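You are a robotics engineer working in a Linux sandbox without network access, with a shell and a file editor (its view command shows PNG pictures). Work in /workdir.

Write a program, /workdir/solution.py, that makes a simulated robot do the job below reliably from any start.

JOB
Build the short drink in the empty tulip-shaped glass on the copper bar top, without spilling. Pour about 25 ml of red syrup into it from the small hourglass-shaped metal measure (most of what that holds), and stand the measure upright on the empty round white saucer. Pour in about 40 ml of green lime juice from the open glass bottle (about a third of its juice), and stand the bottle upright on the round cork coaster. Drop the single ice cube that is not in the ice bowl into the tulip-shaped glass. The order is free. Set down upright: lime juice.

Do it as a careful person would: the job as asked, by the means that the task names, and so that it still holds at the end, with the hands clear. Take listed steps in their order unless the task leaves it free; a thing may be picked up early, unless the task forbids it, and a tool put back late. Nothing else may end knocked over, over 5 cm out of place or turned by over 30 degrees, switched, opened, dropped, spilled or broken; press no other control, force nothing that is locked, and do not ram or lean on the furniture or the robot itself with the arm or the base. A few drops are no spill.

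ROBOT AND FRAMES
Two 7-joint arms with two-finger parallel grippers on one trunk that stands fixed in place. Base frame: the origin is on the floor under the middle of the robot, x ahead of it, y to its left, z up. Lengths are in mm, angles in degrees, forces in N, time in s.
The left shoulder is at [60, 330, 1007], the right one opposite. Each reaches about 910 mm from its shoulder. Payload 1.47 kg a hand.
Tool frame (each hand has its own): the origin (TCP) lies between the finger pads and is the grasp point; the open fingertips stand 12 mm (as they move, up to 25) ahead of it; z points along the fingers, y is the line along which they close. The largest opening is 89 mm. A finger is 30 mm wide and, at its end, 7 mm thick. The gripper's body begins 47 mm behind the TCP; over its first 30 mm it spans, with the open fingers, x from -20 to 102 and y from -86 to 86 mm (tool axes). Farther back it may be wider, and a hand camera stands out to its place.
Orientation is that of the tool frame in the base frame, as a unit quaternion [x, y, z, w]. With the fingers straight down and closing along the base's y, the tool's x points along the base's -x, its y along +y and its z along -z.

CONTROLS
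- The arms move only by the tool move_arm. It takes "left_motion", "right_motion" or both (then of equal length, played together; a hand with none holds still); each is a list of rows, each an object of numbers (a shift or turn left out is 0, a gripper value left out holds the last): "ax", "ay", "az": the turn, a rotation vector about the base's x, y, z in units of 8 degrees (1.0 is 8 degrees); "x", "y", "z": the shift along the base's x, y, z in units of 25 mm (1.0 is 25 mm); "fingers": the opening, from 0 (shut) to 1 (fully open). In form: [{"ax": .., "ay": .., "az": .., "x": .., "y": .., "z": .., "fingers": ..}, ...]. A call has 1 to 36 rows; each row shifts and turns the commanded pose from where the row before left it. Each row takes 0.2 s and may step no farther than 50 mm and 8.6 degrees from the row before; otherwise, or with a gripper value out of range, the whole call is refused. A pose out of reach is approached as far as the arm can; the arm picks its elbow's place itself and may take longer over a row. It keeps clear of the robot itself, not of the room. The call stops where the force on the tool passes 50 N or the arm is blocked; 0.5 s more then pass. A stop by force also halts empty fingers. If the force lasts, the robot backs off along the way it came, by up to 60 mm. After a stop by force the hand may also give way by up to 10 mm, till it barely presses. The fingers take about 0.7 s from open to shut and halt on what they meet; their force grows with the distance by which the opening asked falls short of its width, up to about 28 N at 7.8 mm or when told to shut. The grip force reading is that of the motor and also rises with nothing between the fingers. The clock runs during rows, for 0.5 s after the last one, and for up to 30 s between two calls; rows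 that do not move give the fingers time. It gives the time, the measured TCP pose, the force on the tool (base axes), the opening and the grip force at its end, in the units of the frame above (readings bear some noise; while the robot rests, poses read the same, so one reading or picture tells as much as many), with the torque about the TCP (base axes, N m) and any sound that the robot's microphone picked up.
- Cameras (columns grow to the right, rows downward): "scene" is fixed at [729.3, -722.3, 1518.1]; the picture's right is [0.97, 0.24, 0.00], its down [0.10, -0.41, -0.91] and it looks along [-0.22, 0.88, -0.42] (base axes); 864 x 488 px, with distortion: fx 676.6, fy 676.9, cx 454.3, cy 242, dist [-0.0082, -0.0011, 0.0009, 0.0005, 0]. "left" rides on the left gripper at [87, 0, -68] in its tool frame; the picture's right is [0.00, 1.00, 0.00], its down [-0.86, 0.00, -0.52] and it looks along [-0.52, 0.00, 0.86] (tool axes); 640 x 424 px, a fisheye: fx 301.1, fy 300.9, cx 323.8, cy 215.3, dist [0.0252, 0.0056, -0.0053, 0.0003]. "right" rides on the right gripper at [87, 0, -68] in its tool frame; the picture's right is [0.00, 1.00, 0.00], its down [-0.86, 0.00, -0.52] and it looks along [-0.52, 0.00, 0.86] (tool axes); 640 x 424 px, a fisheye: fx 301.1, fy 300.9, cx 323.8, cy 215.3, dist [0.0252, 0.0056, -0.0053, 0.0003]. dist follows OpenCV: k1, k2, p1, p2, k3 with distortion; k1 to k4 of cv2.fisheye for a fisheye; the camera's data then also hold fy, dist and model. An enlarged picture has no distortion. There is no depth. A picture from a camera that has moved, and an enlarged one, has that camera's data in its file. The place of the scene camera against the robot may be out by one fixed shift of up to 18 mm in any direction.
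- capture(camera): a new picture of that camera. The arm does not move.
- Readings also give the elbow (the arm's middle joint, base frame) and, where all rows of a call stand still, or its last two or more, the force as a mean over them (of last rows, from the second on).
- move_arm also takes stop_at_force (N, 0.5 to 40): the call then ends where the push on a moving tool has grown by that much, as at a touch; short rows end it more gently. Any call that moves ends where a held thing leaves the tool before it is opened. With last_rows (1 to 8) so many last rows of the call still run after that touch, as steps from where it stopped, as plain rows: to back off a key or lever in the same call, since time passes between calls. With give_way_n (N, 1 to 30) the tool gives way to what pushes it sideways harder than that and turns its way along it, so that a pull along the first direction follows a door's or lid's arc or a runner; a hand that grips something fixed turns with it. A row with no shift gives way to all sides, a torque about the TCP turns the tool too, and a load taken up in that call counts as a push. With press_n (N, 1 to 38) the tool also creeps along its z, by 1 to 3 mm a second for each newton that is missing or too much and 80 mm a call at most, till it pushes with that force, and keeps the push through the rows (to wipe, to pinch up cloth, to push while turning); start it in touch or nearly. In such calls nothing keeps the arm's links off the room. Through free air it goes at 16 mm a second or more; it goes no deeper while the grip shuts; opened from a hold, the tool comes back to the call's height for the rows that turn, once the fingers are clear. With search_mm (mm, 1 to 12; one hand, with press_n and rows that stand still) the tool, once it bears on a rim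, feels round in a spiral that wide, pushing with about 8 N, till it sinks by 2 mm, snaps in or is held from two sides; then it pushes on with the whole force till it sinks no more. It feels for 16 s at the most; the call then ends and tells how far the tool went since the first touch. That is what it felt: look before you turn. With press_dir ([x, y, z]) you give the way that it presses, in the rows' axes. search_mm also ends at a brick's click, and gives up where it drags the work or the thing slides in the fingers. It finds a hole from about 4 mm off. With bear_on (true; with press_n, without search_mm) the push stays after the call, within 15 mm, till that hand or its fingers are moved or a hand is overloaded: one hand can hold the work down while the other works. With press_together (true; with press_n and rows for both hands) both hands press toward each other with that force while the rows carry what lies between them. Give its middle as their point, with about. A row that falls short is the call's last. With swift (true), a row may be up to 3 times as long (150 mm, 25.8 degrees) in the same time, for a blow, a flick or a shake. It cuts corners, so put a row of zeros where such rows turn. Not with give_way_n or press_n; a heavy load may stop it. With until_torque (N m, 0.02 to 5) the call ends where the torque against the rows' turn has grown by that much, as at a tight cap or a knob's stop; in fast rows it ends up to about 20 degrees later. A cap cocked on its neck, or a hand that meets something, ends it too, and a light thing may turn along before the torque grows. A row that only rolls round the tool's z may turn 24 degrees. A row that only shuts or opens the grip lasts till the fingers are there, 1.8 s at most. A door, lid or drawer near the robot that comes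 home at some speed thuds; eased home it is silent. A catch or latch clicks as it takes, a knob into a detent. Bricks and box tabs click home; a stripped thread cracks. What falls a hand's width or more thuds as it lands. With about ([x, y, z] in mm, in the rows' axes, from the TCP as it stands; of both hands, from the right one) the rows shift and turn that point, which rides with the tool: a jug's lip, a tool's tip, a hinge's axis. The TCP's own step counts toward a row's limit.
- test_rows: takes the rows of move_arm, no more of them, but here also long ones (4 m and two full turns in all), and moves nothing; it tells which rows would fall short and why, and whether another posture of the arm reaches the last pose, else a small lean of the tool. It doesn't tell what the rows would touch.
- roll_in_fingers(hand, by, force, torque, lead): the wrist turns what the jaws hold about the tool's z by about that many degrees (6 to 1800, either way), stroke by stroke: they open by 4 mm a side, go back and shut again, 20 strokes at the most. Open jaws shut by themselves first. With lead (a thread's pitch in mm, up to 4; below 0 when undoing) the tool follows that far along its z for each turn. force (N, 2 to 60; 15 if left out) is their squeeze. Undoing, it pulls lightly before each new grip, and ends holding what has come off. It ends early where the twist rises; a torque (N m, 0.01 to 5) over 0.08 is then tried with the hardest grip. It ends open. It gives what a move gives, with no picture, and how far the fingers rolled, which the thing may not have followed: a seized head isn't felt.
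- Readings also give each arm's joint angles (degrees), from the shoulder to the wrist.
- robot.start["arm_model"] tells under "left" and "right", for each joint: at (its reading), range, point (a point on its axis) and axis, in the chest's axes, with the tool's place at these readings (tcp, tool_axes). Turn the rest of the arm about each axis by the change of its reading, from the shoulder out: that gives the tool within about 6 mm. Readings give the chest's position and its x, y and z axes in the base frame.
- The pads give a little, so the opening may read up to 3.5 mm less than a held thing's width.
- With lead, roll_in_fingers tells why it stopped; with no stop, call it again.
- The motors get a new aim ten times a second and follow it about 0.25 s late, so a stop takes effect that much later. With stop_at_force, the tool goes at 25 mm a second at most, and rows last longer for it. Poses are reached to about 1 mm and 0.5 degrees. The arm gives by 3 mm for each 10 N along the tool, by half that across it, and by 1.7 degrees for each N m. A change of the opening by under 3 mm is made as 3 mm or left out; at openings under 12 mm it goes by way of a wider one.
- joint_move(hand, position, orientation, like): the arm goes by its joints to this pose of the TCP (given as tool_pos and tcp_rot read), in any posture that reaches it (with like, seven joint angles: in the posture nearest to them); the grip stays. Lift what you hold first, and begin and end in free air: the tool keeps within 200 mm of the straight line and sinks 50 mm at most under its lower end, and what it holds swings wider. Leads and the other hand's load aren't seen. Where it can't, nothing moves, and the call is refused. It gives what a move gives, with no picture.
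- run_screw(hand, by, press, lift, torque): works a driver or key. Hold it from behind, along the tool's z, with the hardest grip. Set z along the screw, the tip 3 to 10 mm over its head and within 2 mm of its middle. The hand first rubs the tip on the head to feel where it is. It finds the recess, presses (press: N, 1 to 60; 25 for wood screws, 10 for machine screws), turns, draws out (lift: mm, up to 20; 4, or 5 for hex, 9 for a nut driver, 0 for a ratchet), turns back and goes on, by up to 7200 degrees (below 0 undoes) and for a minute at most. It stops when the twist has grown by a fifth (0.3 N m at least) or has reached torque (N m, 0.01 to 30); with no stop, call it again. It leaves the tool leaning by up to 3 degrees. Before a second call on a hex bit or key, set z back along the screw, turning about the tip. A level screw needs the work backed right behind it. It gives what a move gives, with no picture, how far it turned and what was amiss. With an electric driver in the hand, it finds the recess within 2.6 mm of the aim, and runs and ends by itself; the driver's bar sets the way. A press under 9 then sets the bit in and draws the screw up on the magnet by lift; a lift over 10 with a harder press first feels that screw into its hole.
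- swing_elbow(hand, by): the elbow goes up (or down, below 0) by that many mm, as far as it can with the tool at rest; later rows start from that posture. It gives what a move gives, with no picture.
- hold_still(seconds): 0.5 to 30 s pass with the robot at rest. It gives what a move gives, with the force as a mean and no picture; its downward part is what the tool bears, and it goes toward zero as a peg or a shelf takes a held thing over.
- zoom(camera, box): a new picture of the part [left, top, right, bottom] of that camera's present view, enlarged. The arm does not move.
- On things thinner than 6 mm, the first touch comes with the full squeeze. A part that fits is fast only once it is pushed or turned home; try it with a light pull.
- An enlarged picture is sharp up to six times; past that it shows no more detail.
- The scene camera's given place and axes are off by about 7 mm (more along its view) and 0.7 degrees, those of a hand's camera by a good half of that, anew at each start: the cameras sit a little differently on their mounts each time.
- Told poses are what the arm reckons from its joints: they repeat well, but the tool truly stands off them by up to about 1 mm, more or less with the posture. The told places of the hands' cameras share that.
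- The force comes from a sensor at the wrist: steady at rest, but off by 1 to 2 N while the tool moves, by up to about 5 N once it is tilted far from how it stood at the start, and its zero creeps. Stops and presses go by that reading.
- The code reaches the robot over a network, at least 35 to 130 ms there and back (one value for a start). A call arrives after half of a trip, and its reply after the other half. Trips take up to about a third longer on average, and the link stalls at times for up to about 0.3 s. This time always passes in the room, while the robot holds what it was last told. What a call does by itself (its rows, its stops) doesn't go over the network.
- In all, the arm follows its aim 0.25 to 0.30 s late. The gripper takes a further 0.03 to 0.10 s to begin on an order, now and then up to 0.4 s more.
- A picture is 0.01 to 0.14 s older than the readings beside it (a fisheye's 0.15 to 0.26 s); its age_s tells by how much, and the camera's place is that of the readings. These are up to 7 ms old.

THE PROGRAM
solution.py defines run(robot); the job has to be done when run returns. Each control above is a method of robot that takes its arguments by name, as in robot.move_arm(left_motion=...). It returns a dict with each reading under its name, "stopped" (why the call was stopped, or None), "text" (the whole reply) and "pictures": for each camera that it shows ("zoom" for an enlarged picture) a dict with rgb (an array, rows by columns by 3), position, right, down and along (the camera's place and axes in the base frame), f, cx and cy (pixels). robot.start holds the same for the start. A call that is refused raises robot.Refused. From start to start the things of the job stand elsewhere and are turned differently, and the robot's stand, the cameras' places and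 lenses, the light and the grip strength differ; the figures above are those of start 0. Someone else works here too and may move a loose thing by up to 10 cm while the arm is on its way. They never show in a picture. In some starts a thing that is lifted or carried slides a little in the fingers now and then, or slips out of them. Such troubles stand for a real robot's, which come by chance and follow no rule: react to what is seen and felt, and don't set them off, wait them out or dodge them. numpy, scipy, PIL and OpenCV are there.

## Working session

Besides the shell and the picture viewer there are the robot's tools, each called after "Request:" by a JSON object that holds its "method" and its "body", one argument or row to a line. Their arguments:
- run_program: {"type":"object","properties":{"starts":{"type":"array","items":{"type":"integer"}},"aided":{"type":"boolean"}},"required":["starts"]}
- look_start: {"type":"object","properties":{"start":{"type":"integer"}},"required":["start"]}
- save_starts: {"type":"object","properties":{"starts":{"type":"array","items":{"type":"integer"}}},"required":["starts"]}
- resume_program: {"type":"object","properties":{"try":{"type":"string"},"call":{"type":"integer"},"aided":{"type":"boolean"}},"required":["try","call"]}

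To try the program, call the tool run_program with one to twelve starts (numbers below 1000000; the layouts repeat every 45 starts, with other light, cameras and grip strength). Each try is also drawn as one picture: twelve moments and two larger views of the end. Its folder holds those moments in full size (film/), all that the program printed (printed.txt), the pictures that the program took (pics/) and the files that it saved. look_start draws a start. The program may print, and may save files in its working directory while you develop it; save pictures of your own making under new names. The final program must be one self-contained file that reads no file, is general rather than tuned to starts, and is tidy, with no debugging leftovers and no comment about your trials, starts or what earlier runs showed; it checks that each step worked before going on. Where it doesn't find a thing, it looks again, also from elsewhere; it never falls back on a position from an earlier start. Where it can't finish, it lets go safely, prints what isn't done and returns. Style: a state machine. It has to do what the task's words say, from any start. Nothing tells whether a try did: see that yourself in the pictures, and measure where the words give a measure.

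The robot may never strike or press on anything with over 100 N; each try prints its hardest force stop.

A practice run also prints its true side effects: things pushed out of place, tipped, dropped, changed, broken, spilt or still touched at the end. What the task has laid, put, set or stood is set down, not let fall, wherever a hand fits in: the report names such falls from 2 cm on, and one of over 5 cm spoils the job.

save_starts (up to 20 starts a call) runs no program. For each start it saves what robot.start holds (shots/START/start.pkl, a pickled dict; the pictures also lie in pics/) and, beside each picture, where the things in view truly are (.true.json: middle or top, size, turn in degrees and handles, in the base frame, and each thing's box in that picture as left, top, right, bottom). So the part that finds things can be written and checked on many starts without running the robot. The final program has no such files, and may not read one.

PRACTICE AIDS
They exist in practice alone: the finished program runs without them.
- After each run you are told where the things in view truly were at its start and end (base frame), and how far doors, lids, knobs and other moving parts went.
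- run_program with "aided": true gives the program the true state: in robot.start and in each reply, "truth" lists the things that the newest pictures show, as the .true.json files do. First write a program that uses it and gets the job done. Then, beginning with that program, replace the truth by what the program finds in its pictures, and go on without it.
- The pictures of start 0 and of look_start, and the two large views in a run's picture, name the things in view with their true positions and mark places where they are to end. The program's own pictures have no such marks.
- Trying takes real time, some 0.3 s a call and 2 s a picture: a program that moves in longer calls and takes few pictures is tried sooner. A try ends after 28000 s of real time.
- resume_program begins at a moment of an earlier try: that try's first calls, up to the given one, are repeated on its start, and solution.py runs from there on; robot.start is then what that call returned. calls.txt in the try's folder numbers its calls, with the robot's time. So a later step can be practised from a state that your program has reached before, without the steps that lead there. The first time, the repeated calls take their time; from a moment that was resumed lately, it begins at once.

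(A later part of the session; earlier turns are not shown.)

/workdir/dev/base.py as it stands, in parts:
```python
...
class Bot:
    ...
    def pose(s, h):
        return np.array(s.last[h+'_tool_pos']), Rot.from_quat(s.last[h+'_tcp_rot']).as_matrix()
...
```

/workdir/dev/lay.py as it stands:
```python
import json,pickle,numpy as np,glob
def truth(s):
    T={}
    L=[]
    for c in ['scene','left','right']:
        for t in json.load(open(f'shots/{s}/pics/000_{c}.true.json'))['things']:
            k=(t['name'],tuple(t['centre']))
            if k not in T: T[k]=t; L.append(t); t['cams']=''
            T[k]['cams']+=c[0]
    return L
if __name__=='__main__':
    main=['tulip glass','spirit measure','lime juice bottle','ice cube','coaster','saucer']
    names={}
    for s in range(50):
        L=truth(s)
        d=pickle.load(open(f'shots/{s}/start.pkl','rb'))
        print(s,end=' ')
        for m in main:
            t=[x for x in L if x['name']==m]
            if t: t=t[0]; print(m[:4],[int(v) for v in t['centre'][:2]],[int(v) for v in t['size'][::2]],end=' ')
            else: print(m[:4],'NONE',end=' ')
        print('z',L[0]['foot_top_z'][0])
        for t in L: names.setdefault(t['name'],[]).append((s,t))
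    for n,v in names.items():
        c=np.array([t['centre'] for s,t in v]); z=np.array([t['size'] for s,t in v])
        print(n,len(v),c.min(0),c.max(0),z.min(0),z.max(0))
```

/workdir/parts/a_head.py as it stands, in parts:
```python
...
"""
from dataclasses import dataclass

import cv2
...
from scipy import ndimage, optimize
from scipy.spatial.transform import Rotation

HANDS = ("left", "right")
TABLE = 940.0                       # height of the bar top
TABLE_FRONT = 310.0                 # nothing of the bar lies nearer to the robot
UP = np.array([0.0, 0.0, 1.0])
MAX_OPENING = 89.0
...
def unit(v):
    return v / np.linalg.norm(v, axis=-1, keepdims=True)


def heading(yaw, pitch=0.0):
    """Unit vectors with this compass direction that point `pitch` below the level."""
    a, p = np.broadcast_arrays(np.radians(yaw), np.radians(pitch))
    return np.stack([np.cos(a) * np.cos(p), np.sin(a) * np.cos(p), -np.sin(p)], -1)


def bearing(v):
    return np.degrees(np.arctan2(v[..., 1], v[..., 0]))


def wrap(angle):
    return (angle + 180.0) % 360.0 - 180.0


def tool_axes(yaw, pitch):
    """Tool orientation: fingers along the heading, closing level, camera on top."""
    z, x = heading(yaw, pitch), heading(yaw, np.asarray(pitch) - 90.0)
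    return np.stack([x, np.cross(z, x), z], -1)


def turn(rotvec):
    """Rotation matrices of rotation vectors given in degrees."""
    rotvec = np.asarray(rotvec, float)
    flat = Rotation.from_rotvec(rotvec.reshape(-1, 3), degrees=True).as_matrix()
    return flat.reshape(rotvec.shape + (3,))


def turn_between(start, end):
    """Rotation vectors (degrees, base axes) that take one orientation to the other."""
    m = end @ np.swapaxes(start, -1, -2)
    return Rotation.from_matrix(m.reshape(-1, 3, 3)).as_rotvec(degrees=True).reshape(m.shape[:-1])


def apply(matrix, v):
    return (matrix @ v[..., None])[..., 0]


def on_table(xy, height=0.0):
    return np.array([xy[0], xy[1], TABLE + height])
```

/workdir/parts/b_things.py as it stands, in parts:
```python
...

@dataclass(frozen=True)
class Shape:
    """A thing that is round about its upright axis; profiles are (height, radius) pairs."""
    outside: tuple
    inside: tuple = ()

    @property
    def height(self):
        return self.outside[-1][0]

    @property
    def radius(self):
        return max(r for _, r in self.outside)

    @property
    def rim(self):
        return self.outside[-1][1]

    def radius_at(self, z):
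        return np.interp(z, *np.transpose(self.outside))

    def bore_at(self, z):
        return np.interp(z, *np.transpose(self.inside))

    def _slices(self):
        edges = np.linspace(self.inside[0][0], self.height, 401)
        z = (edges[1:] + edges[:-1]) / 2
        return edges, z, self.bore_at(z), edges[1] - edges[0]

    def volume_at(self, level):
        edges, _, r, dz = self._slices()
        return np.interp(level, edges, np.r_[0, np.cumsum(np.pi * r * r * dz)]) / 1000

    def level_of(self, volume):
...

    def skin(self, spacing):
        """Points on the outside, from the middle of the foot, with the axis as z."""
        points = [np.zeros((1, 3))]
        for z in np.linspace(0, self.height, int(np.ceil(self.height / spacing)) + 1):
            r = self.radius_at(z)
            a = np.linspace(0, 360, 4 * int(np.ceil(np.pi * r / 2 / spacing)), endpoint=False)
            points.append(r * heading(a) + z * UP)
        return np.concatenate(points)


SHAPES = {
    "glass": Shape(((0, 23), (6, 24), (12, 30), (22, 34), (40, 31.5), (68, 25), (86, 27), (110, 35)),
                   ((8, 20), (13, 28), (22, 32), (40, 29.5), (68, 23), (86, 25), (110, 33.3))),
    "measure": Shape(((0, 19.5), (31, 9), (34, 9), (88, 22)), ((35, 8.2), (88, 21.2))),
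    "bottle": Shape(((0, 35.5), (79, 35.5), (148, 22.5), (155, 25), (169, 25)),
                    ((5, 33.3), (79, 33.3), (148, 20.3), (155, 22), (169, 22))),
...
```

View /workdir/view/a.png

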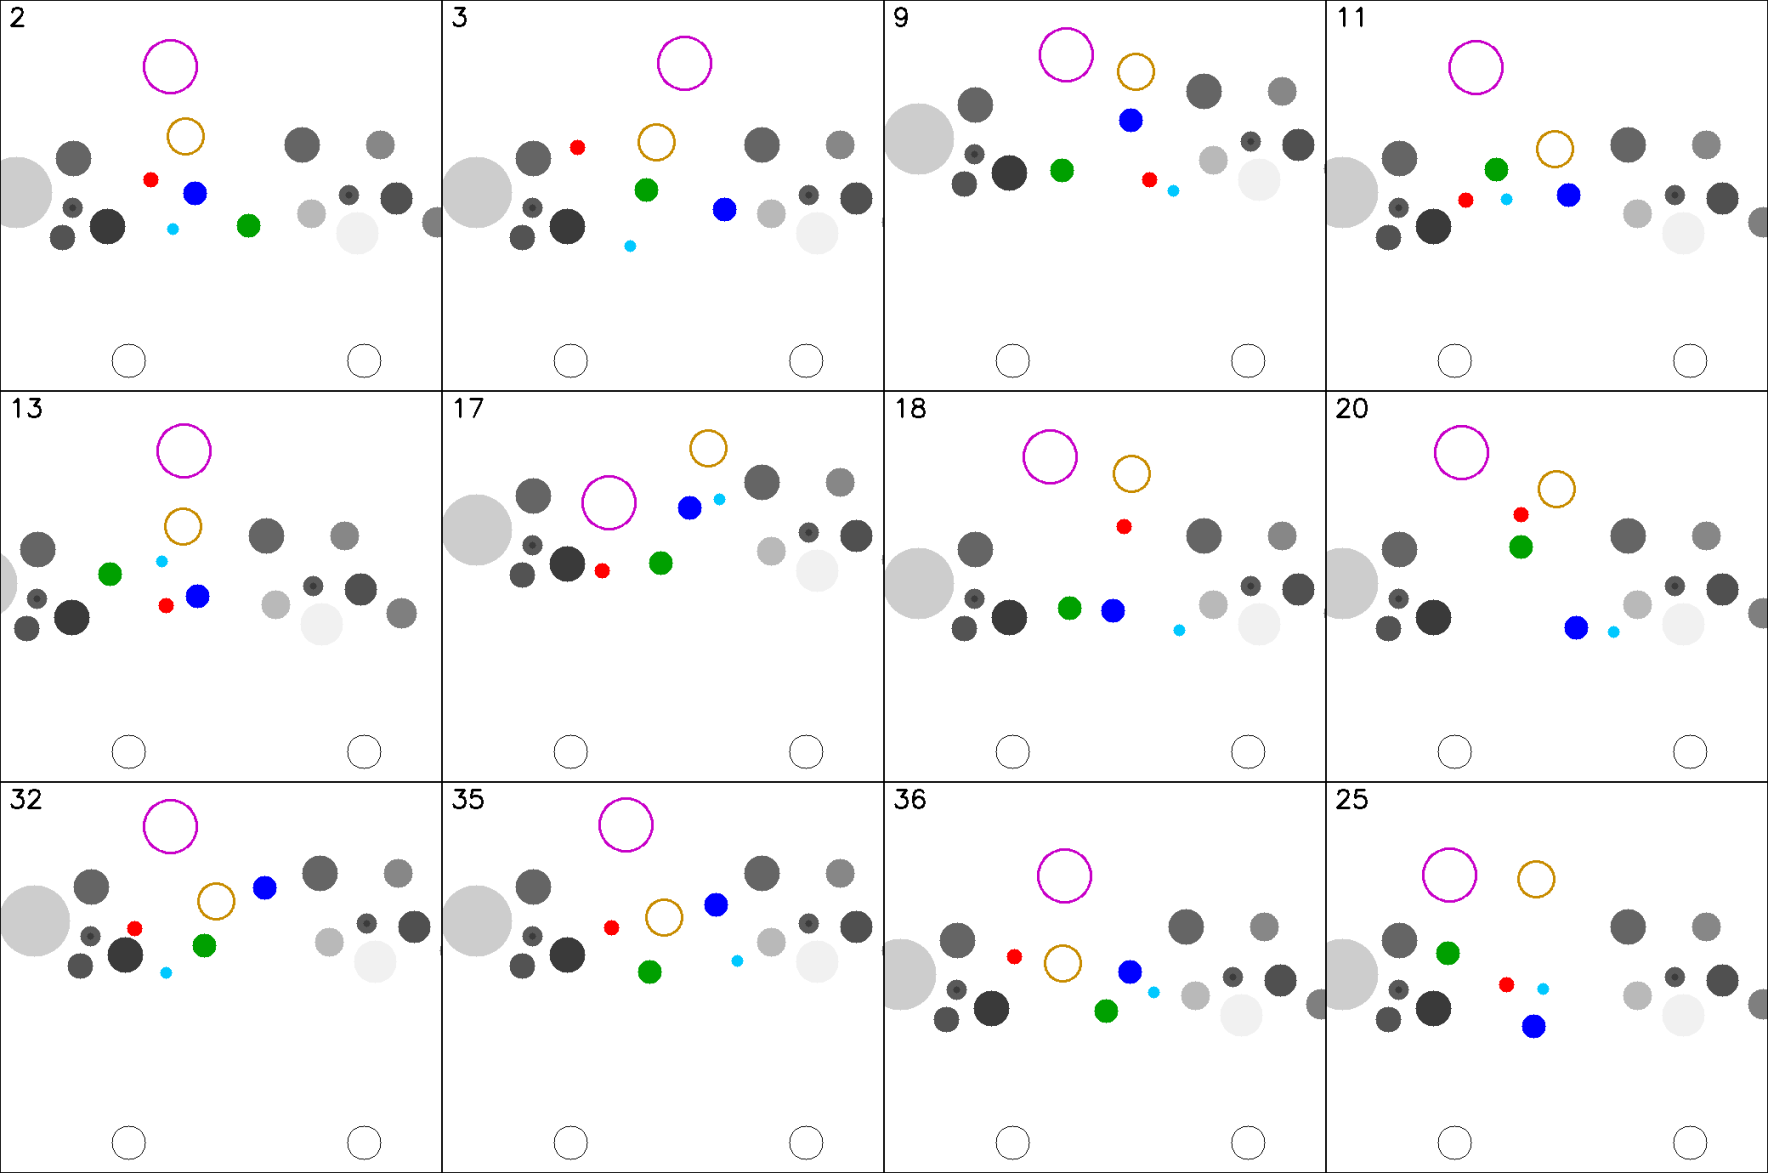

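```bash
cd /workdir; python3 - <<'E'
s=open('parts/b_things.py').read()
i=s.index('    def skin(self'); j=s.index('SHAPES = {')
s=s[:i]+'''    def skin(self, spacing, around):
        """Points on the outside, from the middle of the foot, with the axis as z."""
        z = np.linspace(0, self.height, int(np.ceil(self.height / spacing)) + 1)[:, None, None]
        rings = self.radius_at(z) * heading(np.arange(around) * 360.0 / around) + z * UP
        return np.r_[np.zeros((1, 3)), rings.reshape(-1, 3)]

    @cached_property
    def _distances(self):
        out, z = np.meshgrid(np.arange(200.0), np.arange(300.0), indexing="ij")
        return ndimage.distance_transform_edt((z > self.height) | (out > self.radius_at(z))).astype(np.float32)

    def distance(self, xy, points):
        """How far points are from this thing when it stands at xy."""
        out = np.hypot(points[..., 0] - xy[0], points[..., 1] - xy[1])
        return self._distances[np.minimum(out + 0.5, 199).astype(np.int32),
                               np.clip(points[..., 2] - TABLE + 0.5, 0, 299).astype(np.int32)]


'''+s[j:s.index('@dataclass(frozen=True)\nclass Pour')]+'''@dataclass(frozen=True)
class Grip:
    """A way to hold a vessel. Pairs are ranges that the planner draws from."""
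    lowest: tuple       # height on the vessel of the lower edge of the pads
    pitch: tuple        # how far the fingers point below the level
    ahead: tuple        # how far the vessel's axis lies ahead of the TCP
    opening: tuple      # of the fingers on their way in and out
    width: float        # of the vessel between the pads
    pours: bool


@dataclass(frozen=True)
class Task:
    """What is poured from a vessel, and where the vessel goes afterwards."""
    amount: float
    most_tilt: float
    stand: str
    stand_height: float
    stand_slack: float  # how far from the middle of the stand it may be put
    grips: tuple


TASKS = {
    "measure": Task(25.0, 78.0, "saucer", 9.0, 4.0,
                    (Grip((18.5, 18.5), (22, 40), (5, 12), (40, 66), 26.0, True),
                     Grip((66, 66), (5, 90), (4, 12), (58, 72), 44.0, False))),
    "bottle": Task(40.0, 90.0, "coaster", 6.0, 8.0,
                   (Grip((38, 48), (9, 25), (4, 9), (89, 89), 71.0, True),
                    Grip((132, 132), (0, 90), (4, 11), (66, 80), 50.0, False))),
}


'''
open('parts/b_things.py','w').write(s)
s=open('parts/a_head.py').read()
s=s.replace('from dataclasses import dataclass\n','import heapq\nimport itertools\nfrom dataclasses import dataclass\nfrom functools import cached_property\n').replace('from scipy.spatial.transform','from scipy.spatial import cKDTree\nfrom scipy.spatial.transform')
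s=s.replace('''    return np.array([xy[0], xy[1], TABLE + height])''','''    xy = np.asarray(xy, float)
    return np.concatenate([xy, np.zeros(xy.shape[:-1] + (1,)) + TABLE + height], -1)''')
open('parts/a_head.py','w').write(s)
E
cat > parts/c_arm.py <<'E'
# ---------------------------------------------------------------- the arms and the room they need

def fingertip(opening):
    """How far the fingertips stand ahead of the TCP."""
    return np.interp(opening, [22, 44, 71, 89], [25, 24, 19, 12])


def hand_balls(opening):
    """Centres (tool frame) and radii of balls that cover the hand at these openings."""
    half, tip = np.asarray(opening, float) / 2, fingertip(opening)
    out, back = np.interp(opening, [0, 44, 89], [46, 64, 78]), np.interp(opening, [0, 44, 89], [-44, -51, -70])
    balls = [(94, 0, -83, 20), (60, 0, -106, 12), (0, 0, -160, 44), (-42, 0, -94, 17), (-42, 0, -108, 17)]
    for side in (-1, 1):
        balls += [(x, side * (half + y), tip - z, r) for x in (-9, 9) for y, z, r in ((5, 5, 6), (7, 21, 8))]
        balls += [(0, side * (half + 13), tip - 45, 14), (0, side * (half + 12 + out) / 2, (tip - 45 + back) / 2, 13),
                  (0, side * out, back, 11), (0, side * 22, -90, 31), (0, side * 14, -125, 36)]
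        balls += [(x, side * y, -61, 15) for x in (-10, 10) for y in (13, 39)]
    centres = np.stack([np.stack(np.broadcast_arrays(x, y, z, half)[:3], -1) for x, y, z, _ in balls], -2)
    return centres.astype(float), np.array([ball[3] for ball in balls], float)


class Arm:
    """Kinematics of one arm, for many postures at once."""

    TURN_LENGTH = 200.0     # mm of error that a radian of error counts for
    LINK_RADII = np.array([50, 50, 50, 50, 50, 48, 46, 46, 40, 42, 42, 43, 43, 43], float)

    def __init__(self, model, chest, rng):
        self.rng = rng
        self.rest = np.radians(model["at"])
        self.low, self.high = np.radians(model["range"]).T
        self.high[5] = min(self.high[5], np.radians(155.0))     # short of folding the hand onto the forearm
        self.points = np.array(model["point"]) + chest
        self.axes = unit(np.array(model["axis"]))
        self.cross = np.cross(np.eye(3), self.axes[:, None])
        self.tcp = np.array(model["tcp"]) + chest
        self.tool = Rotation.from_matrix(np.array(model["tool_axes"]).T).as_matrix()
        self.shoulder = self.points[0]
        seeds = rng.uniform(self.low + 0.2, self.high - 0.2, (150000, 7))
        points, _, _, tool = self.forward(seeds)
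        usable = (points[:, 3, 2] > self.shoulder[2] - 20) & (points[:, 6, 2] > TABLE) & (points[:, 6, 0] > 50)
        self.seeds = seeds[usable]
        self.seed_index = cKDTree(self._pose_key(points[usable, 6], tool[usable]))

    @staticmethod
    def _pose_key(flange, tool):
        return np.c_[flange - 97.0 * tool[:, :, 2], 150.0 * tool[:, :, 2], 60.0 * tool[:, :, 0]]

    def forward(self, q):
        """Joint points, joint axes, tool place and tool orientation."""
        angle = (q - self.rest)[..., None, None]
        turns = np.eye(3) + np.sin(angle) * self.cross + (1 - np.cos(angle)) * (self.cross @ self.cross)
        points, axes = np.empty((2,) + q.shape + (3,))
        rot = turns[..., 0, :, :]
        points[..., 0, :], axes[..., 0, :] = self.points[0], self.axes[0]
        for i in range(1, 7):
            points[..., i, :] = points[..., i - 1, :] + rot @ (self.points[i] - self.points[i - 1])
            axes[..., i, :] = rot @ self.axes[i]
            rot = rot @ turns[..., i, :, :]
        return points, axes, points[..., 6, :] + rot @ (self.tcp - self.points[6]), rot @ self.tool

    def step(self, q, place, rot, damping):
        """The least joint step toward a tool pose, and the error before it."""
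        points, axes, tcp, tool = self.forward(q)
        twist = np.cross(np.swapaxes(tool, -1, -2), np.swapaxes(rot, -1, -2)).sum(-2) / 2
        sine = np.linalg.norm(twist, axis=-1, keepdims=True)
        angle = np.arctan2(sine, ((tool * rot).sum((-1, -2))[..., None] - 1) / 2)
        error = np.concatenate([place - tcp, self.TURN_LENGTH * twist * angle / np.maximum(sine, 1e-9)], -1)
        jac = np.concatenate([np.cross(axes, tcp[..., None, :] - points), self.TURN_LENGTH * axes], -1)
        gram = np.swapaxes(jac, -1, -2) @ jac + damping ** 2 * np.eye(6)
        return (jac @ np.linalg.solve(gram, error[..., None]))[..., 0], np.linalg.norm(error, axis=-1)

    def solve(self, place, rot, q=None):
        """Postures for tool poses, near q or else drawn by chance, and which of them are good."""
        if q is None:
            near = self.seed_index.query(self._pose_key(place - 150.0 * rot[:, :, 2], rot), k=12)[1]
            q = self.seeds[near[np.arange(len(near)), self.rng.integers(0, 12, len(near))]]
        for damping in [40.0] * 4 + [12.0] * 4 + [3.0] * 5:
            dq, error = self.step(q, place, rot, damping)
            dq *= np.minimum(1, 0.6 / np.maximum(np.abs(dq).max(-1, keepdims=True), 1e-9))
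            q = np.clip(q + dq, self.low + 0.15, self.high - 0.15)
        return q, error < 0.5

    def follow(self, q, places, rots):
        """The postures along tool paths, and the strain of each: 1 at a limit or a singular spot."""
        postures, strain = [], np.zeros(len(q))
        for i in range(places.shape[1]):
            before, errors = q, []
            for damping in (6.0, 3.0, 2.0):
                dq, error = self.step(q, places[:, i], rots[:, i], damping)
                q = q + np.clip(dq, -0.6, 0.6)
                errors.append(error)
            haste = np.abs(q - before).max(-1) * self.TURN_LENGTH / (errors[0] + 3.0)
            play = np.minimum(q - self.low, self.high - q).min(-1)
            strain = np.max([strain, haste / 6.0, errors[-1] / 3.0, np.exp((0.1 - play) / 0.15)], 0)
            postures.append(q)
        return np.stack(postures, 1), strain

    def body(self, q, opening):
        """Centres of the balls that cover the links and the hand, their radii, and the tool pose."""
        points, axes, tcp, tool = self.forward(q)
        shoulder, upper, elbow, wrist, flange = (points[..., i, :] for i in (1, 2, 3, 4, 6))
        aside = unit(np.cross(upper - shoulder, elbow - upper))
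        fore = axes[..., 4, :] * np.sign(self.axes[4] @ (self.points[4] - self.points[3]))
        back = -tool[..., 2]
        across = unit(np.cross(back, flange - wrist))
        links = [(shoulder + upper) / 2, (shoulder + 3 * upper) / 4, upper, elbow - 15 * aside, elbow + 65 * aside,
                 (elbow + wrist - 230 * fore) / 2 + 40 * aside, wrist - 220 * fore, wrist - 150 * fore,
                 wrist - 75 * fore + 35 * across, wrist + 35 * across, wrist - 30 * across,
                 flange + 95 * back, flange + 50 * back, (flange + 95 * back + wrist) / 2]
        hand, radii = hand_balls(opening)
        centres = np.concatenate([np.stack(links, -2), tcp[..., None, :] + hand @ np.swapaxes(tool, -1, -2)], -2)
        return centres, np.r_[self.LINK_RADII, radii], tcp, tool

    def outline(self, q):
        """A few large balls (x, y, z, radius) that cover the arm in these postures."""
        centres, radii, tcp, tool = self.body(q, MAX_OPENING)
        hand = (tcp - 45 * tool[..., 2])[..., None, :]
        centres = np.concatenate([centres[..., :17, :], hand], -2)
        sizes = np.broadcast_to(np.r_[radii[:17], 85.0], centres.shape[:-1])
        return np.concatenate([centres, sizes[..., None]], -1)


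class Room:
    """What stands in the way: the clutter, as distances on a grid, and the things of the job."""

    CELL, FAR = 4.0, 110.0
    LOW, HIGH = np.array([200.0, -800.0, TABLE]), np.array([1120.0, 820.0, TABLE + 340])
    GRID = [np.arange(low, high, 4.0, dtype=np.float32) for low, high in zip(LOW, HIGH)]

    def __init__(self, field, things, other=None):
        self.field, self.things, self.other = field, things, other

    @classmethod
    def field_of(cls, heights):
        """Distances to a height map that is laid on the grid."""
        field = np.full([len(axis) for axis in cls.GRID], cls.FAR, np.float32)
        for top in np.arange(10.0, heights.max() + 10, 10.0):
            aside = cv2.distanceTransform((heights <= top - 10).astype(np.uint8), cv2.DIST_L2, 5) * cls.CELL
            above = np.maximum(cls.GRID[2] - TABLE - top, 0).astype(np.float32)
            np.minimum(field, np.sqrt(np.minimum(aside, cls.FAR)[..., None] ** 2 + above ** 2), out=field)
        return field

    def without(self, *names):
        return Room(self.field, {name: xy for name, xy in self.things.items() if name not in names}, self.other)

    def distance(self, points):
        nearest = np.full(points.shape[:-1], self.FAR, np.float32)
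        low = (points[..., 2] < TABLE + 300) & (points[..., 0] > self.LOW[0])
        points = points[low].astype(np.float32)
        index = np.clip(((points - self.LOW) / self.CELL + 0.5).astype(np.int32), 0, np.array(self.field.shape) - 1)
        found = self.field[tuple(index.T)]
        for name, xy in self.things.items():
            found = np.minimum(found, SHAPES[name].distance(xy, points))
        nearest[low] = found
        return nearest

    def spare(self, arm, q, opening, load=None):
        """The least spare room of each posture; `load` are held points in the tool frame."""
        centres, radii, tcp, tool = arm.body(q, opening)
        link = np.arange(len(radii)) < len(arm.LINK_RADII)
        x, y, z = np.moveaxis(centres, -1, 0)
        spare = self.distance(centres) - radii - np.where(link, 8.0, 4.0)
        table = np.hypot(np.maximum(TABLE_FRONT - x, 0), np.maximum(z - TABLE, 0)) - radii
        spare = np.minimum(spare, np.where(link, table - 8.0, 6.0 * (table - 2.0))).min(-1)
        outer, x, y, z = np.arange(6, 19), x[..., :19], y[..., :19], z[..., :19]
        post = np.minimum(np.hypot(x, y) - 70.0, z - 800.0) - radii[:19]
        stands = np.sqrt((x - 60.0) ** 2 + (np.abs(y) - 330.0) ** 2 + np.maximum(z - 1060.0, 0) ** 2) - 120.0 - radii[:19]
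        fold = np.linalg.norm(centres[..., outer[2:], None, :] - centres[..., None, :2, :], axis=-1)
        spare = np.min([spare, post.min(-1), stands[..., outer].min(-1),
                        (fold - radii[outer[2:], None] - 65.0).min((-1, -2))], 0)
        if load is not None:
            spare = np.minimum(spare, self.distance(tcp[..., None, :] + load @ np.swapaxes(tool, -1, -2)).min(-1) - 3.0)
        if self.other is not None:
            mine, theirs = arm.outline(q), self.other.reshape(-1, 4)
            squared = (mine[..., :3] ** 2).sum(-1)[..., None] + (theirs[:, :3] ** 2).sum(-1) - 2 * mine[..., :3] @ theirs[:, :3].T
            apart = (np.sqrt(np.maximum(squared, 0)) - theirs[:, 3]).min(-1) - mine[..., 3]
            spare = np.minimum(spare, apart.min(-1) - 25.0)
        return spare


E
cat > parts/d_plan.py <<'E'
# ---------------------------------------------------------------- planning

LIP_SHORT = 10.0        # the lip stays this far short of the middle of the glass
LIP_GAP = 9.0           # room kept between the rim of the glass and what is above it
HOVER = 25.0            # height over the support at which carrying starts and ends


class Batch(dict):
    """Candidate plans: equally long arrays by name, with the posture "q" and the "cost" so far."""

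    def __len__(self):
        return len(self["cost"])

    @classmethod
    def join(cls, batches):
        batches = [batch for batch in batches if len(batch)]
        if not batches:
            return cls(cost=np.zeros(0))
        return cls({name: np.concatenate([batch[name] for batch in batches]) for name in batches[0]})

    def take(self, index):
        return Batch({name: values[index] for name, values in self.items()})

    def best(self, count=1):
        return self.take(np.argsort(self["cost"])[:count])

    def draw(self, count, rng):
        """So many candidates drawn from these, the cheap ones more often."""
        weights = np.exp((self["cost"].min() - self["cost"]) / 1.5)
        return self.take(rng.choice(len(self), count, p=weights / weights.sum()))


def pose_path(keys, counts):
    """Tool paths through key poses (place, orientation), with so many steps from each to the next."""
    places, rots = [], []
    for (p0, r0), (p1, r1), count in zip(keys, keys[1:], counts):
        s = np.linspace(0, 1, count + 1)[1:, None]
        places.append(p0[:, None] + s * (p1 - p0)[:, None])
        rots.append(turn(s * turn_between(r0, r1)[:, None]) @ r0[:, None])
    return np.concatenate(places, 1), np.concatenate(rots, 1)


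def upright_pose(plans, foot, yaw):
    """The tool pose that has the held vessel upright with its foot there."""
    rot = tool_axes(yaw, plans["pitch"])
    return foot - apply(rot, plans["foot"]), rot


def held_points(plans, points):
    """Points of the held vessel, in the tool frame."""
    return plans["foot"][:, None] + points @ tool_axes(0.0, plans["pitch"])


def carry_keys(plans, start, start_yaw, vias, end, end_yaw):
    return [upright_pose(plans, start, start_yaw), upright_pose(plans, vias[:, 0], start_yaw),
            upright_pose(plans, vias.mean(1), (start_yaw + end_yaw) / 2),
            upright_pose(plans, vias[:, 1], end_yaw), upright_pose(plans, end, end_yaw)]


def pour_poses(plans, vessel, glass, tilts):
    """Tool poses that tip the vessel about its lip, which stays as low over the glass as it can."""
    shape = SHAPES[vessel]
    upright = tool_axes(plans["pour_yaw"], plans["pitch"])
    toward = heading(plans["pour_yaw"] + plans["pour_side"])
    lip = plans["foot"] + apply(np.swapaxes(upright, 1, 2), shape.height * UP + shape.rim * toward)
    (hand, radii), skin = hand_balls(plans["width"]), held_points(plans, shape.skin(14.0, 8))
    points = np.concatenate([hand, skin], 1) - lip[:, None]
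    radii = np.r_[radii, np.zeros(skin.shape[1])] + LIP_GAP
    grid = np.arange(0.0, 106.0, 7.0)

    def tipped(angles):
        return turn(np.asarray(angles)[:, None] * np.cross(UP, toward)[:, None]) @ upright[:, None]

    spots = points[:, None] @ np.swapaxes(tipped(grid), 2, 3) - LIP_SHORT * toward[:, None, None]
    beside = np.maximum(np.hypot(spots[..., 0], spots[..., 1]) - SHAPES["glass"].rim, 0)
    over = np.where(beside < radii, np.sqrt(np.maximum(radii ** 2 - beside ** 2, 0)) - spots[..., 2], 0).max(-1)
    over = np.maximum(over, -spots[..., hand.shape[1]:, 2].min(-1) - 30.0)
    over = np.maximum.accumulate(over[:, ::-1], 1)[:, ::-1]
    weights = np.array([np.interp(tilts, grid, row) for row in np.eye(len(grid))])
    lips = on_table(glass, SHAPES["glass"].height) - LIP_SHORT * toward[:, None] + (over @ weights)[..., None] * UP
    rots = tipped(tilts)
    return lips - apply(rots, lip[:, None]), rots


def tightness(spare):
    return 3.0 * np.exp(-np.maximum(spare, 0) / 10.0)


class Planner:
    """Tries many ways to do a step with one arm and keeps those that get through."""

    def __init__(self, arm, room, effort=1.0):
        self.arm, self.rng, self.room, self.effort = arm, arm.rng, room, effort

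    def count(self, usual):
        return int(usual * self.effort)

    def postures(self, plans, place, rot, room, q=None):
        """Gives each candidate a free posture for its tool pose; drops those without one."""
        near = np.linalg.norm(place - 247.0 * rot[:, :, 2] - self.arm.shoulder, axis=1) < 730.0
        plans = plans.take(near)
        if not len(plans):
            return plans
        plans["q"], found = self.arm.solve(place[near], rot[near], q)
        plans = plans.take(found)
        return plans.take(room.spare(self.arm, plans["q"], plans["opening"]) > 0)

    def along(self, plans, places, rots, opening, room, load=None):
        """Moves the candidates along their tool paths; drops those that do not get through."""
        alive, q = np.arange(len(plans)), plans["q"].copy()
        spare, strain = np.full(len(plans), np.inf), np.zeros(len(plans))
        for i in range(0, places.shape[1], 3):
            if not len(alive):
                break
            postures, effort = self.arm.follow(q[alive], places[alive, i:i + 3], rots[alive, i:i + 3])
            free = room.spare(self.arm, postures, opening[alive, None], None if load is None else load[alive, None])
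            q[alive], strain[alive] = postures[:, -1], np.maximum(strain[alive], effort)
            spare[alive] = np.minimum(spare[alive], free.min(1))
            alive = alive[(spare[alive] > 0) & (strain[alive] < 1)]
        plans = Batch(plans, q=q, cost=plans["cost"] + tightness(spare) + 2.0 * np.minimum(strain, 1) ** 2)
        return plans.take(alive)

    def hand_ways(self, plans, vessel, yaw):
        """Draws straight ways between the hold and free air; gives them and the room they leave the vessel."""
        slope = self.rng.uniform(0, 90, len(plans))
        way = -(70.0 + 0.3 * slope)[:, None] * heading(yaw, slope)
        place, rot = upright_pose(plans, on_table([0, 0]), yaw)
        hand, radii = hand_balls(plans["opening"])
        spots = place[:, None] + hand @ np.swapaxes(rot, 1, 2) + np.linspace(0, 1, 9)[:, None, None, None] * way[:, None]
        return way, (SHAPES[vessel].distance((0, 0), spots) - radii).min((0, 2)) - 3.0

    def grasps(self, vessel, to_pour):
        """Ways to take hold of a vessel and to lift it."""
        grips = [grip for grip in TASKS[vessel].grips if grip.pours or not to_pour]
        return Batch.join([self.grasps_with(vessel, grip) for grip in grips])

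    def grasps_with(self, vessel, grip):
        count, foot, room = self.count(4000), on_table(self.room.things[vessel]), self.room.without(vessel)
        lowest, pitch, ahead, opening = (self.rng.uniform(*span, count)
                                         for span in (grip.lowest, grip.pitch, grip.ahead, grip.opening))
        up = tool_axes(0.0, pitch)[:, 2]
        height = lowest + np.minimum(15.0 / (up[:, 0] + 1e-6), (fingertip(grip.width) - ahead) / (1e-6 - up[:, 2]))
        yaw = bearing(foot - self.arm.shoulder) + self.rng.uniform(-1, 1, count) * (105.0 + 0.8 * pitch)
        plans = Batch(cost=(ahead - grip.ahead[0]) / 12.0 + (0.0 if grip.pours else 1.0), pitch=pitch, opening=opening,
                      width=np.full(count, grip.width), foot=ahead[:, None] * UP - height[:, None] * up,
                      grasp_yaw=yaw, yaw=yaw, at=np.tile(foot + HOVER * UP, (count, 1)))
        plans["way_in"], own = self.hand_ways(plans, vessel, yaw)
        plans["cost"] = plans["cost"] + 1.5 * np.exp(-own / 3.0)
        plans = plans.take(own > 0)
        plans = self.postures(plans, *upright_pose(plans, foot, plans["yaw"]), room)
        if not len(plans):
            return plans
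        plans["grasp_q"] = plans["q"]
        place, rot = upright_pose(plans, foot, plans["yaw"])
        path = pose_path([(place, rot), (place + plans["way_in"], rot)], [6])
        plans = self.along(plans, *path, plans["opening"], room)
        plans["ready_q"], plans["q"] = plans["q"], plans["grasp_q"]
        place, rot = upright_pose(plans, plans["at"], plans["yaw"])
        return self.along(plans, place[:, None], rot[:, None], plans["width"], room)

    def carry(self, plans, name, vessel, end, end_yaw):
        """Adds a way to carry the vessel upright: up, across and down to the foot place `end`."""
        count, start, start_yaw = len(plans), plans["at"], plans["yaw"]
        level = np.maximum(self.rng.choice([0.0, 135.0, 195.0, 230.0], count) + TABLE, np.maximum(start[:, 2], end[:, 2]))
        vias = []
        for spot in (start, end):
            pull = self.rng.choice([0.0, 0.0, 0.0, 30.0, 70.0, 140.0], count)
            way = bearing(self.arm.shoulder - spot) + self.rng.normal(0, 25, count)
            vias.append(np.c_[(spot + pull[:, None] * heading(way))[:, :2], level])
            plans["cost"] = plans["cost"] + pull / 500.0
        vias = np.stack(vias, 1)
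        plans[name + "_vias"], plans["at"], plans["yaw"] = vias, end, end_yaw
        plans["cost"] = plans["cost"] + np.abs(end_yaw - start_yaw) / 200.0 + (level - TABLE) / 1000.0
        path = pose_path(carry_keys(plans, start, start_yaw, vias, end, end_yaw), [6, 6, 6, 6])
        load = held_points(plans, SHAPES[vessel].skin(45.0, 8))
        return self.along(plans, *path, plans["width"], self.room.without(vessel, TASKS[vessel].stand), load)

    def pours(self, plans, vessel):
        """Adds ways to bring the held vessel to the glass, tip it and right it again."""
        if not len(plans):
            return plans
        count, glass = self.count(700), self.room.things["glass"]
        plans = plans.draw(count, self.rng)
        yaw = bearing(on_table(glass) - self.arm.shoulder) + self.rng.uniform(-80, 80, count)
        plans["pour_yaw"] = plans["yaw"] + wrap(yaw - plans["yaw"])
        plans["pour_side"] = self.rng.choice([-90.0, 90.0], count)
        place, rot = pour_poses(plans, vessel, glass, [0.0])
        plans = self.carry(plans, "pour", vessel, place[:, 0] + apply(rot[:, 0], plans["foot"]), plans["pour_yaw"])
        return self.tips(plans, vessel)

    def tips(self, plans, vessel):
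        if not len(plans):
            return plans
        plans["pour_q"] = plans["q"]
        path = pour_poses(plans, vessel, self.room.things["glass"], np.linspace(0, TASKS[vessel].most_tilt, 13)[1:])
        load = held_points(plans, SHAPES[vessel].skin(45.0, 8))
        plans = self.along(plans, *path, plans["width"], self.room.without(vessel, "glass"), load)
        plans["q"] = plans["pour_q"]
        return plans

    def set_downs(self, plans, vessel, spot=None):
        """Adds ways to carry the vessel to its stand, or else to a spot, and to draw the hand back there."""
        if not len(plans):
            return plans
        count, task = self.count(1500), TASKS[vessel]
        plans = plans.draw(count, self.rng)
        middle = on_table(self.room.things[task.stand], task.stand_height) if spot is None else on_table(spot)
        outward = bearing(middle - self.arm.shoulder)
        short = self.rng.choice([0.0, 1.0], count) * (task.stand_slack if spot is None else 0.0)
        yaw = outward + self.rng.uniform(-1, 1, count) * self.rng.choice([12.0, 40.0, 110.0], count)
        plans["stand_at"] = middle - short[:, None] * heading(outward)
        plans["stand_yaw"] = plans["yaw"] + wrap(yaw - plans["yaw"])
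        plans["way_out"], own = self.hand_ways(plans, vessel, plans["stand_yaw"])
        plans["cost"] = plans["cost"] + short / 5.0 + 1.5 * np.exp(-own / 3.0)
        place, rot = upright_pose(plans, plans["stand_at"], plans["stand_yaw"])
        room = self.room.without(vessel, task.stand) if spot is None else self.room.without(vessel)
        hand, radii = hand_balls(plans["opening"])
        fits = (room.distance(place[:, None] + hand @ np.swapaxes(rot, 1, 2)) - radii).min(1) > 4.0
        near = np.linalg.norm(place - 247.0 * rot[:, :, 2] - self.arm.shoulder, axis=1) < 724.0
        plans = plans.take((own > 0) & fits & near)
        if not len(plans):
            return plans
        plans = self.carry(plans, "stand", vessel, plans["stand_at"] + HOVER * UP, plans["stand_yaw"])
        if not len(plans):
            return plans
        place, rot = upright_pose(plans, plans["stand_at"], plans["stand_yaw"])
        path = pose_path([(place + HOVER * UP, rot), (place, rot), (place + plans["way_out"], rot)], [2, 4])
        return self.along(plans, *path, plans["opening"], room)


def parking_spots(room, count):
    """Free spots on the bar top, well apart, where a vessel can be stood for a while."""
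    places = np.array(list(room.things.values()))
    low, high = places.min(0), places.max(0)
    grid = np.stack(np.meshgrid(np.arange(low[0], min(high[0], 790.0), 10.0),
                                np.arange(low[1] - 40.0, high[1] + 40.0, 10.0)), -1).reshape(-1, 2)
    fixed = room.without(*TASKS)
    free = np.min([fixed.distance(on_table(grid, height)) for height in (4.0, 18.0, 80.0)], 0)
    merit = np.minimum(fixed.distance(on_table(grid, 70.0)), 105.0) - np.abs(grid[:, 0] - 560.0) / 10.0
    merit[free < 55.0] = -np.inf
    spots = []
    while len(spots) < count and np.isfinite(merit.max()):
        spots.append(grid[np.argmax(merit)])
        merit[np.linalg.norm(grid - spots[-1], axis=1) < 90.0] = -np.inf
    return spots


@dataclass
class Move:
    """One hold of a vessel: taken up, perhaps poured from, and set down on its stand or at a spot."""
    vessel: str
    pours: bool
    spot: object
    hand: str = None
    plan: Batch = None


def plan_moves(arms, room, parked, to_pour, to_stand, budget=70):
    """The cheapest series of moves that does what is left with the vessels (lazy best-first search)."""
    spots, known, order = parking_spots(room, 6), {}, itertools.count()

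    def work_out(move, places):
        options = []
        for hand, other in (HANDS, HANDS[::-1]):
            planner = Planner(arms[hand], Room(room.field, {**room.things, **places}, parked[other]))
            key = (hand, move.vessel, move.pours, *(tuple(xy) for xy in places.values()))
            if key not in known:
                known[key] = planner.grasps(move.vessel, move.pours)
                known[key] = planner.pours(known[key], move.vessel) if move.pours else known[key]
            plans = planner.set_downs(known[key], move.vessel, move.spot)
            if len(plans):
                options.append((plans["cost"].min(), hand, plans.best(8)))
        cost, move.hand, move.plan = min(options, default=(None, None, None))
        return cost

    def still_to_pay(pours, stands):
        return MOVE_COST * len(stands) + POUR_COST * len(pours)

    queue = [(0.0, next(order), 0.0, [], {name: room.things[name] for name in TASKS}, set(to_pour), set(to_stand))]
    while queue and budget > 0:
        _, _, paid, moves, places, pours, stands = heapq.heappop(queue)
        if moves and moves[-1].plan is None:
            move, budget = moves[-1], budget - 1
            cost = work_out(move, places)
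            if cost is not None:
                end = room.things[TASKS[move.vessel].stand] if move.spot is None else move.spot
                pours = pours - {move.vessel} if move.pours else pours
                stands = stands - {move.vessel} if move.spot is None else stands | {move.vessel}
                paid += cost + MOVE_COST - 4.0
                heapq.heappush(queue, (paid + 1.5 * still_to_pay(pours, stands), next(order), paid, moves,
                                       {**places, move.vessel: end}, pours, stands))
            continue
        if not stands:
            return moves
        for vessel in sorted(stands):
            held = sum(move.vessel == vessel for move in moves)
            others = [xy for name, xy in places.items() if name != vessel]
            free = [spot for spot in spots if held < 2 and np.linalg.norm(spot - others, axis=1).min() > 110.0]
            options = [(0.0, Move(vessel, vessel in pours, None))]
            for rank, spot in enumerate(free):
                options += [(MOVE_COST + rank + (not pour), Move(vessel, pour, spot)) for pour in {False, vessel in pours}]
            for extra, move in options:
                heapq.heappush(queue, (paid + 1.5 * still_to_pay(pours, stands) + extra, next(order), paid,
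                                       moves + [move], places, pours, stands))
    return None


MOVE_COST, POUR_COST = 8.0, 2.0


E
cat > dev/offplan.py <<'E'
import sys,time,pickle; sys.path.insert(0,'dev')
for f in ['a_head','b_things','c_arm','d_plan']: exec(open(f'parts/{f}.py').read())
from lay import truth
NAMES={'glass':'tulip glass','measure':'spirit measure','bottle':'lime juice bottle','cube':'ice cube','coaster':'coaster','saucer':'saucer'}
CLUT=[(438,390,33,156),(438,390,50,197),(489,486,29,165),(489,486,10,196),(525,-288,29,165),(525,-288,10,196),(406,516,36,172),(472,-182,42,70),(666,-156,51,154),(627,485,51,154),(515,-420,47,175),(450,-535,43,128),(665,-375,41,120),(418,-310,60,14),(531,643,100,50)]
def layout(s):
    L=truth(s); off=np.array([t for t in L if t['name']=='mint sprig'][0]['centre'][:2])-[438,390]
    at={k:np.array([t for t in L if t['name']==v][0]['centre'][:2]) for k,v in NAMES.items()}
    return at,[(np.array(c[:2])+off,c[2],c[3]) for c in CLUT]
def heights(cl,m=3):
    H=np.zeros((len(Room.GRID[0]),len(Room.GRID[1])))
    for c,r,h in cl: H=np.maximum(H,h*(np.hypot(Room.GRID[0][:,None]-c[0],Room.GRID[1]-c[1])<r+m))
    return H
if __name__=='__main__':
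  rng=np.random.default_rng(0)
  d=pickle.load(open(f'shots/0/start.pkl','rb'))
  arms={h:Arm(d['arm_model'][h],np.array(d['chest position']),rng) for h in HANDS}
  for s in map(int,sys.argv[1:]):
    at,cl=layout(s); t0=time.time()
    room=Room(Room.field_of(heights(cl)),at)
    mv=plan_moves(arms,room,dict(left=None,right=None),TASKS,TASKS)
    print(f'{s:2d}',' | '.join(f"{m.vessel[0]}{m.hand[0].upper()}{'P' if m.pours else ''}>{'S' if m.spot is None else m.spot.astype(int)} w{m.plan['width'][0]:.0f} p{m.plan['pitch'][0]:.0f} c{m.plan['cost'][0]:.1f}" for m in mv or []),'%.0fs'%(time.time()-t0),flush=True)
E
export OMP_NUM_THREADS=1 OPENBLAS_NUM_THREADS=1; (timeout 550 python3 dev/offplan.py $(seq 0 22) > /tmp/o1 2>&1 & timeout 550 python3 dev/offplan.py $(seq 23 44) > /tmp/o2 2>&1; wait); cat /tmp/o1 /tmp/o2
```

```text
 0 bLP>S w71 p18 c6.5 | mRP>S w26 p32 c5.1 5s
 1 bLP>S w71 p13 c4.6 | mLP>S w26 p36 c4.1 6s
 2 mLP>S w26 p27 c6.3 | bRP>S w71 p20 c6.1 9s
 3 bLP>S w71 p19 c3.7 | mL>[563  10] w26 p38 c1.4 | mRP>S w26 p23 c8.9 16s
 4 bLP>S w71 p18 c3.8 | mLP>S w26 p30 c3.7 6s
 5 bRP>S w71 p10 c4.2 | mRP>S w26 p30 c4.7 5s
 6 bLP>S w71 p16 c4.4 | mLP>S w26 p40 c4.0 4s
 7 bLP>S w71 p19 c4.5 | mRP>S w26 p32 c4.0 6s
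 8 bLP>S w71 p18 c3.6 | mLP>S w26 p35 c3.6 5s
 9 bLP>[557  80] w71 p14 c3.2 | bR>S w50 p23 c2.7 | mLP>S w26 p27 c4.2 10s
10 bLP>S w71 p16 c4.3 | mLP>S w26 p36 c3.4 5s
11 bLP>S w71 p24 c9.0 | mLP>S w26 p35 c3.9 4s
12 bLP>S w71 p18 c4.6 | mLP>S w26 p38 c3.3 6s
13 bRP>S w71 p17 c6.9 | mLP>S w26 p39 c6.7 5s
14 bLP>S w71 p20 c4.6 | mLP>S w26 p40 c4.2 6s
15 bRP>S w71 p14 c4.3 | mLP>S w26 p35 c4.0 6s
16 mLP>S w26 p30 c3.6 | bLP>S w71 p19 c3.9 7s
17 mLP>S w26 p39 c5.4 | bRP>S w71 p21 c8.1 7s
18 bLP>S w71 p22 c9.0 | mLP>S w26 p26 c3.7 5s
19 bRP>S w71 p12 c4.2 | mLP>S w26 p38 c3.8 4s
20 bLP>S w71 p12 c4.4 | mLP>S w26 p33 c4.1 3s
21 bLP>S w71 p11 c4.4 | mLP>S w26 p40 c3.6 2s
22 bLP>S w71 p21 c7.4 | mLP>S w26 p34 c3.8 3s
23 bRP>S w71 p19 c4.6 | mRP>S w26 p37 c3.8 5s
24 bLP>S w71 p20 c7.6 | mLP>S w26 p35 c5.8 5s
25 bLP>S w71 p19 c4.3 | mLP>S w26 p33 c4.3 6s
26 bLP>S w71 p19 c5.4 | mLP>S w26 p31 c3.8 6s
27 bRP>S w71 p13 c3.5 | mLP>S w26 p37 c5.0 5s
28 bLP>S w71 p20 c5.3 | mLP>S w26 p33 c3.8 5s
29 bLP>S w71 p23 c4.9 | mLP>S w26 p30 c3.6 6s
30 bRP>S w71 p14 c6.7 | mLP>S w26 p39 c3.9 5s
31 bRP>S w71 p21 c7.0 | mRP>S w26 p34 c3.7 5s
32  27s
33 bRP>S w71 p19 c4.0 | mLP>S w26 p37 c4.0 6s
34 bRP>S w71 p21 c4.8 | mRP>S w26 p25 c4.2 6s
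35 mLP>S w26 p24 c9.9 | bLP>S w71 p9 c3.4 11s
36 bLP>S w71 p15 c3.1 | mLP>S w26 p40 c7.5 6s
37 bLP>S w71 p23 c4.9 | mLP>S w26 p39 c4.0 5s
38 bLP>S w71 p15 c3.8 | mLP>S w26 p34 c4.4 6s
39 bLP>S w71 p19 c4.3 | mLP>S w26 p30 c3.9 6s
40 mLP>S w26 p35 c3.9 | bLP>S w71 p16 c3.7 8s
41 bLP>S w71 p21 c5.1 | mLP>S w26 p34 c3.5 4s
42 bRP>S w71 p13 c3.8 | mLP>S w26 p39 c10.2 3s
43 bLP>S w71 p11 c4.3 | mLP>S w26 p35 c3.4 3s
44 bRP>S w71 p17 c4.0 | mLP>S w26 p31 c4.1 4s
```

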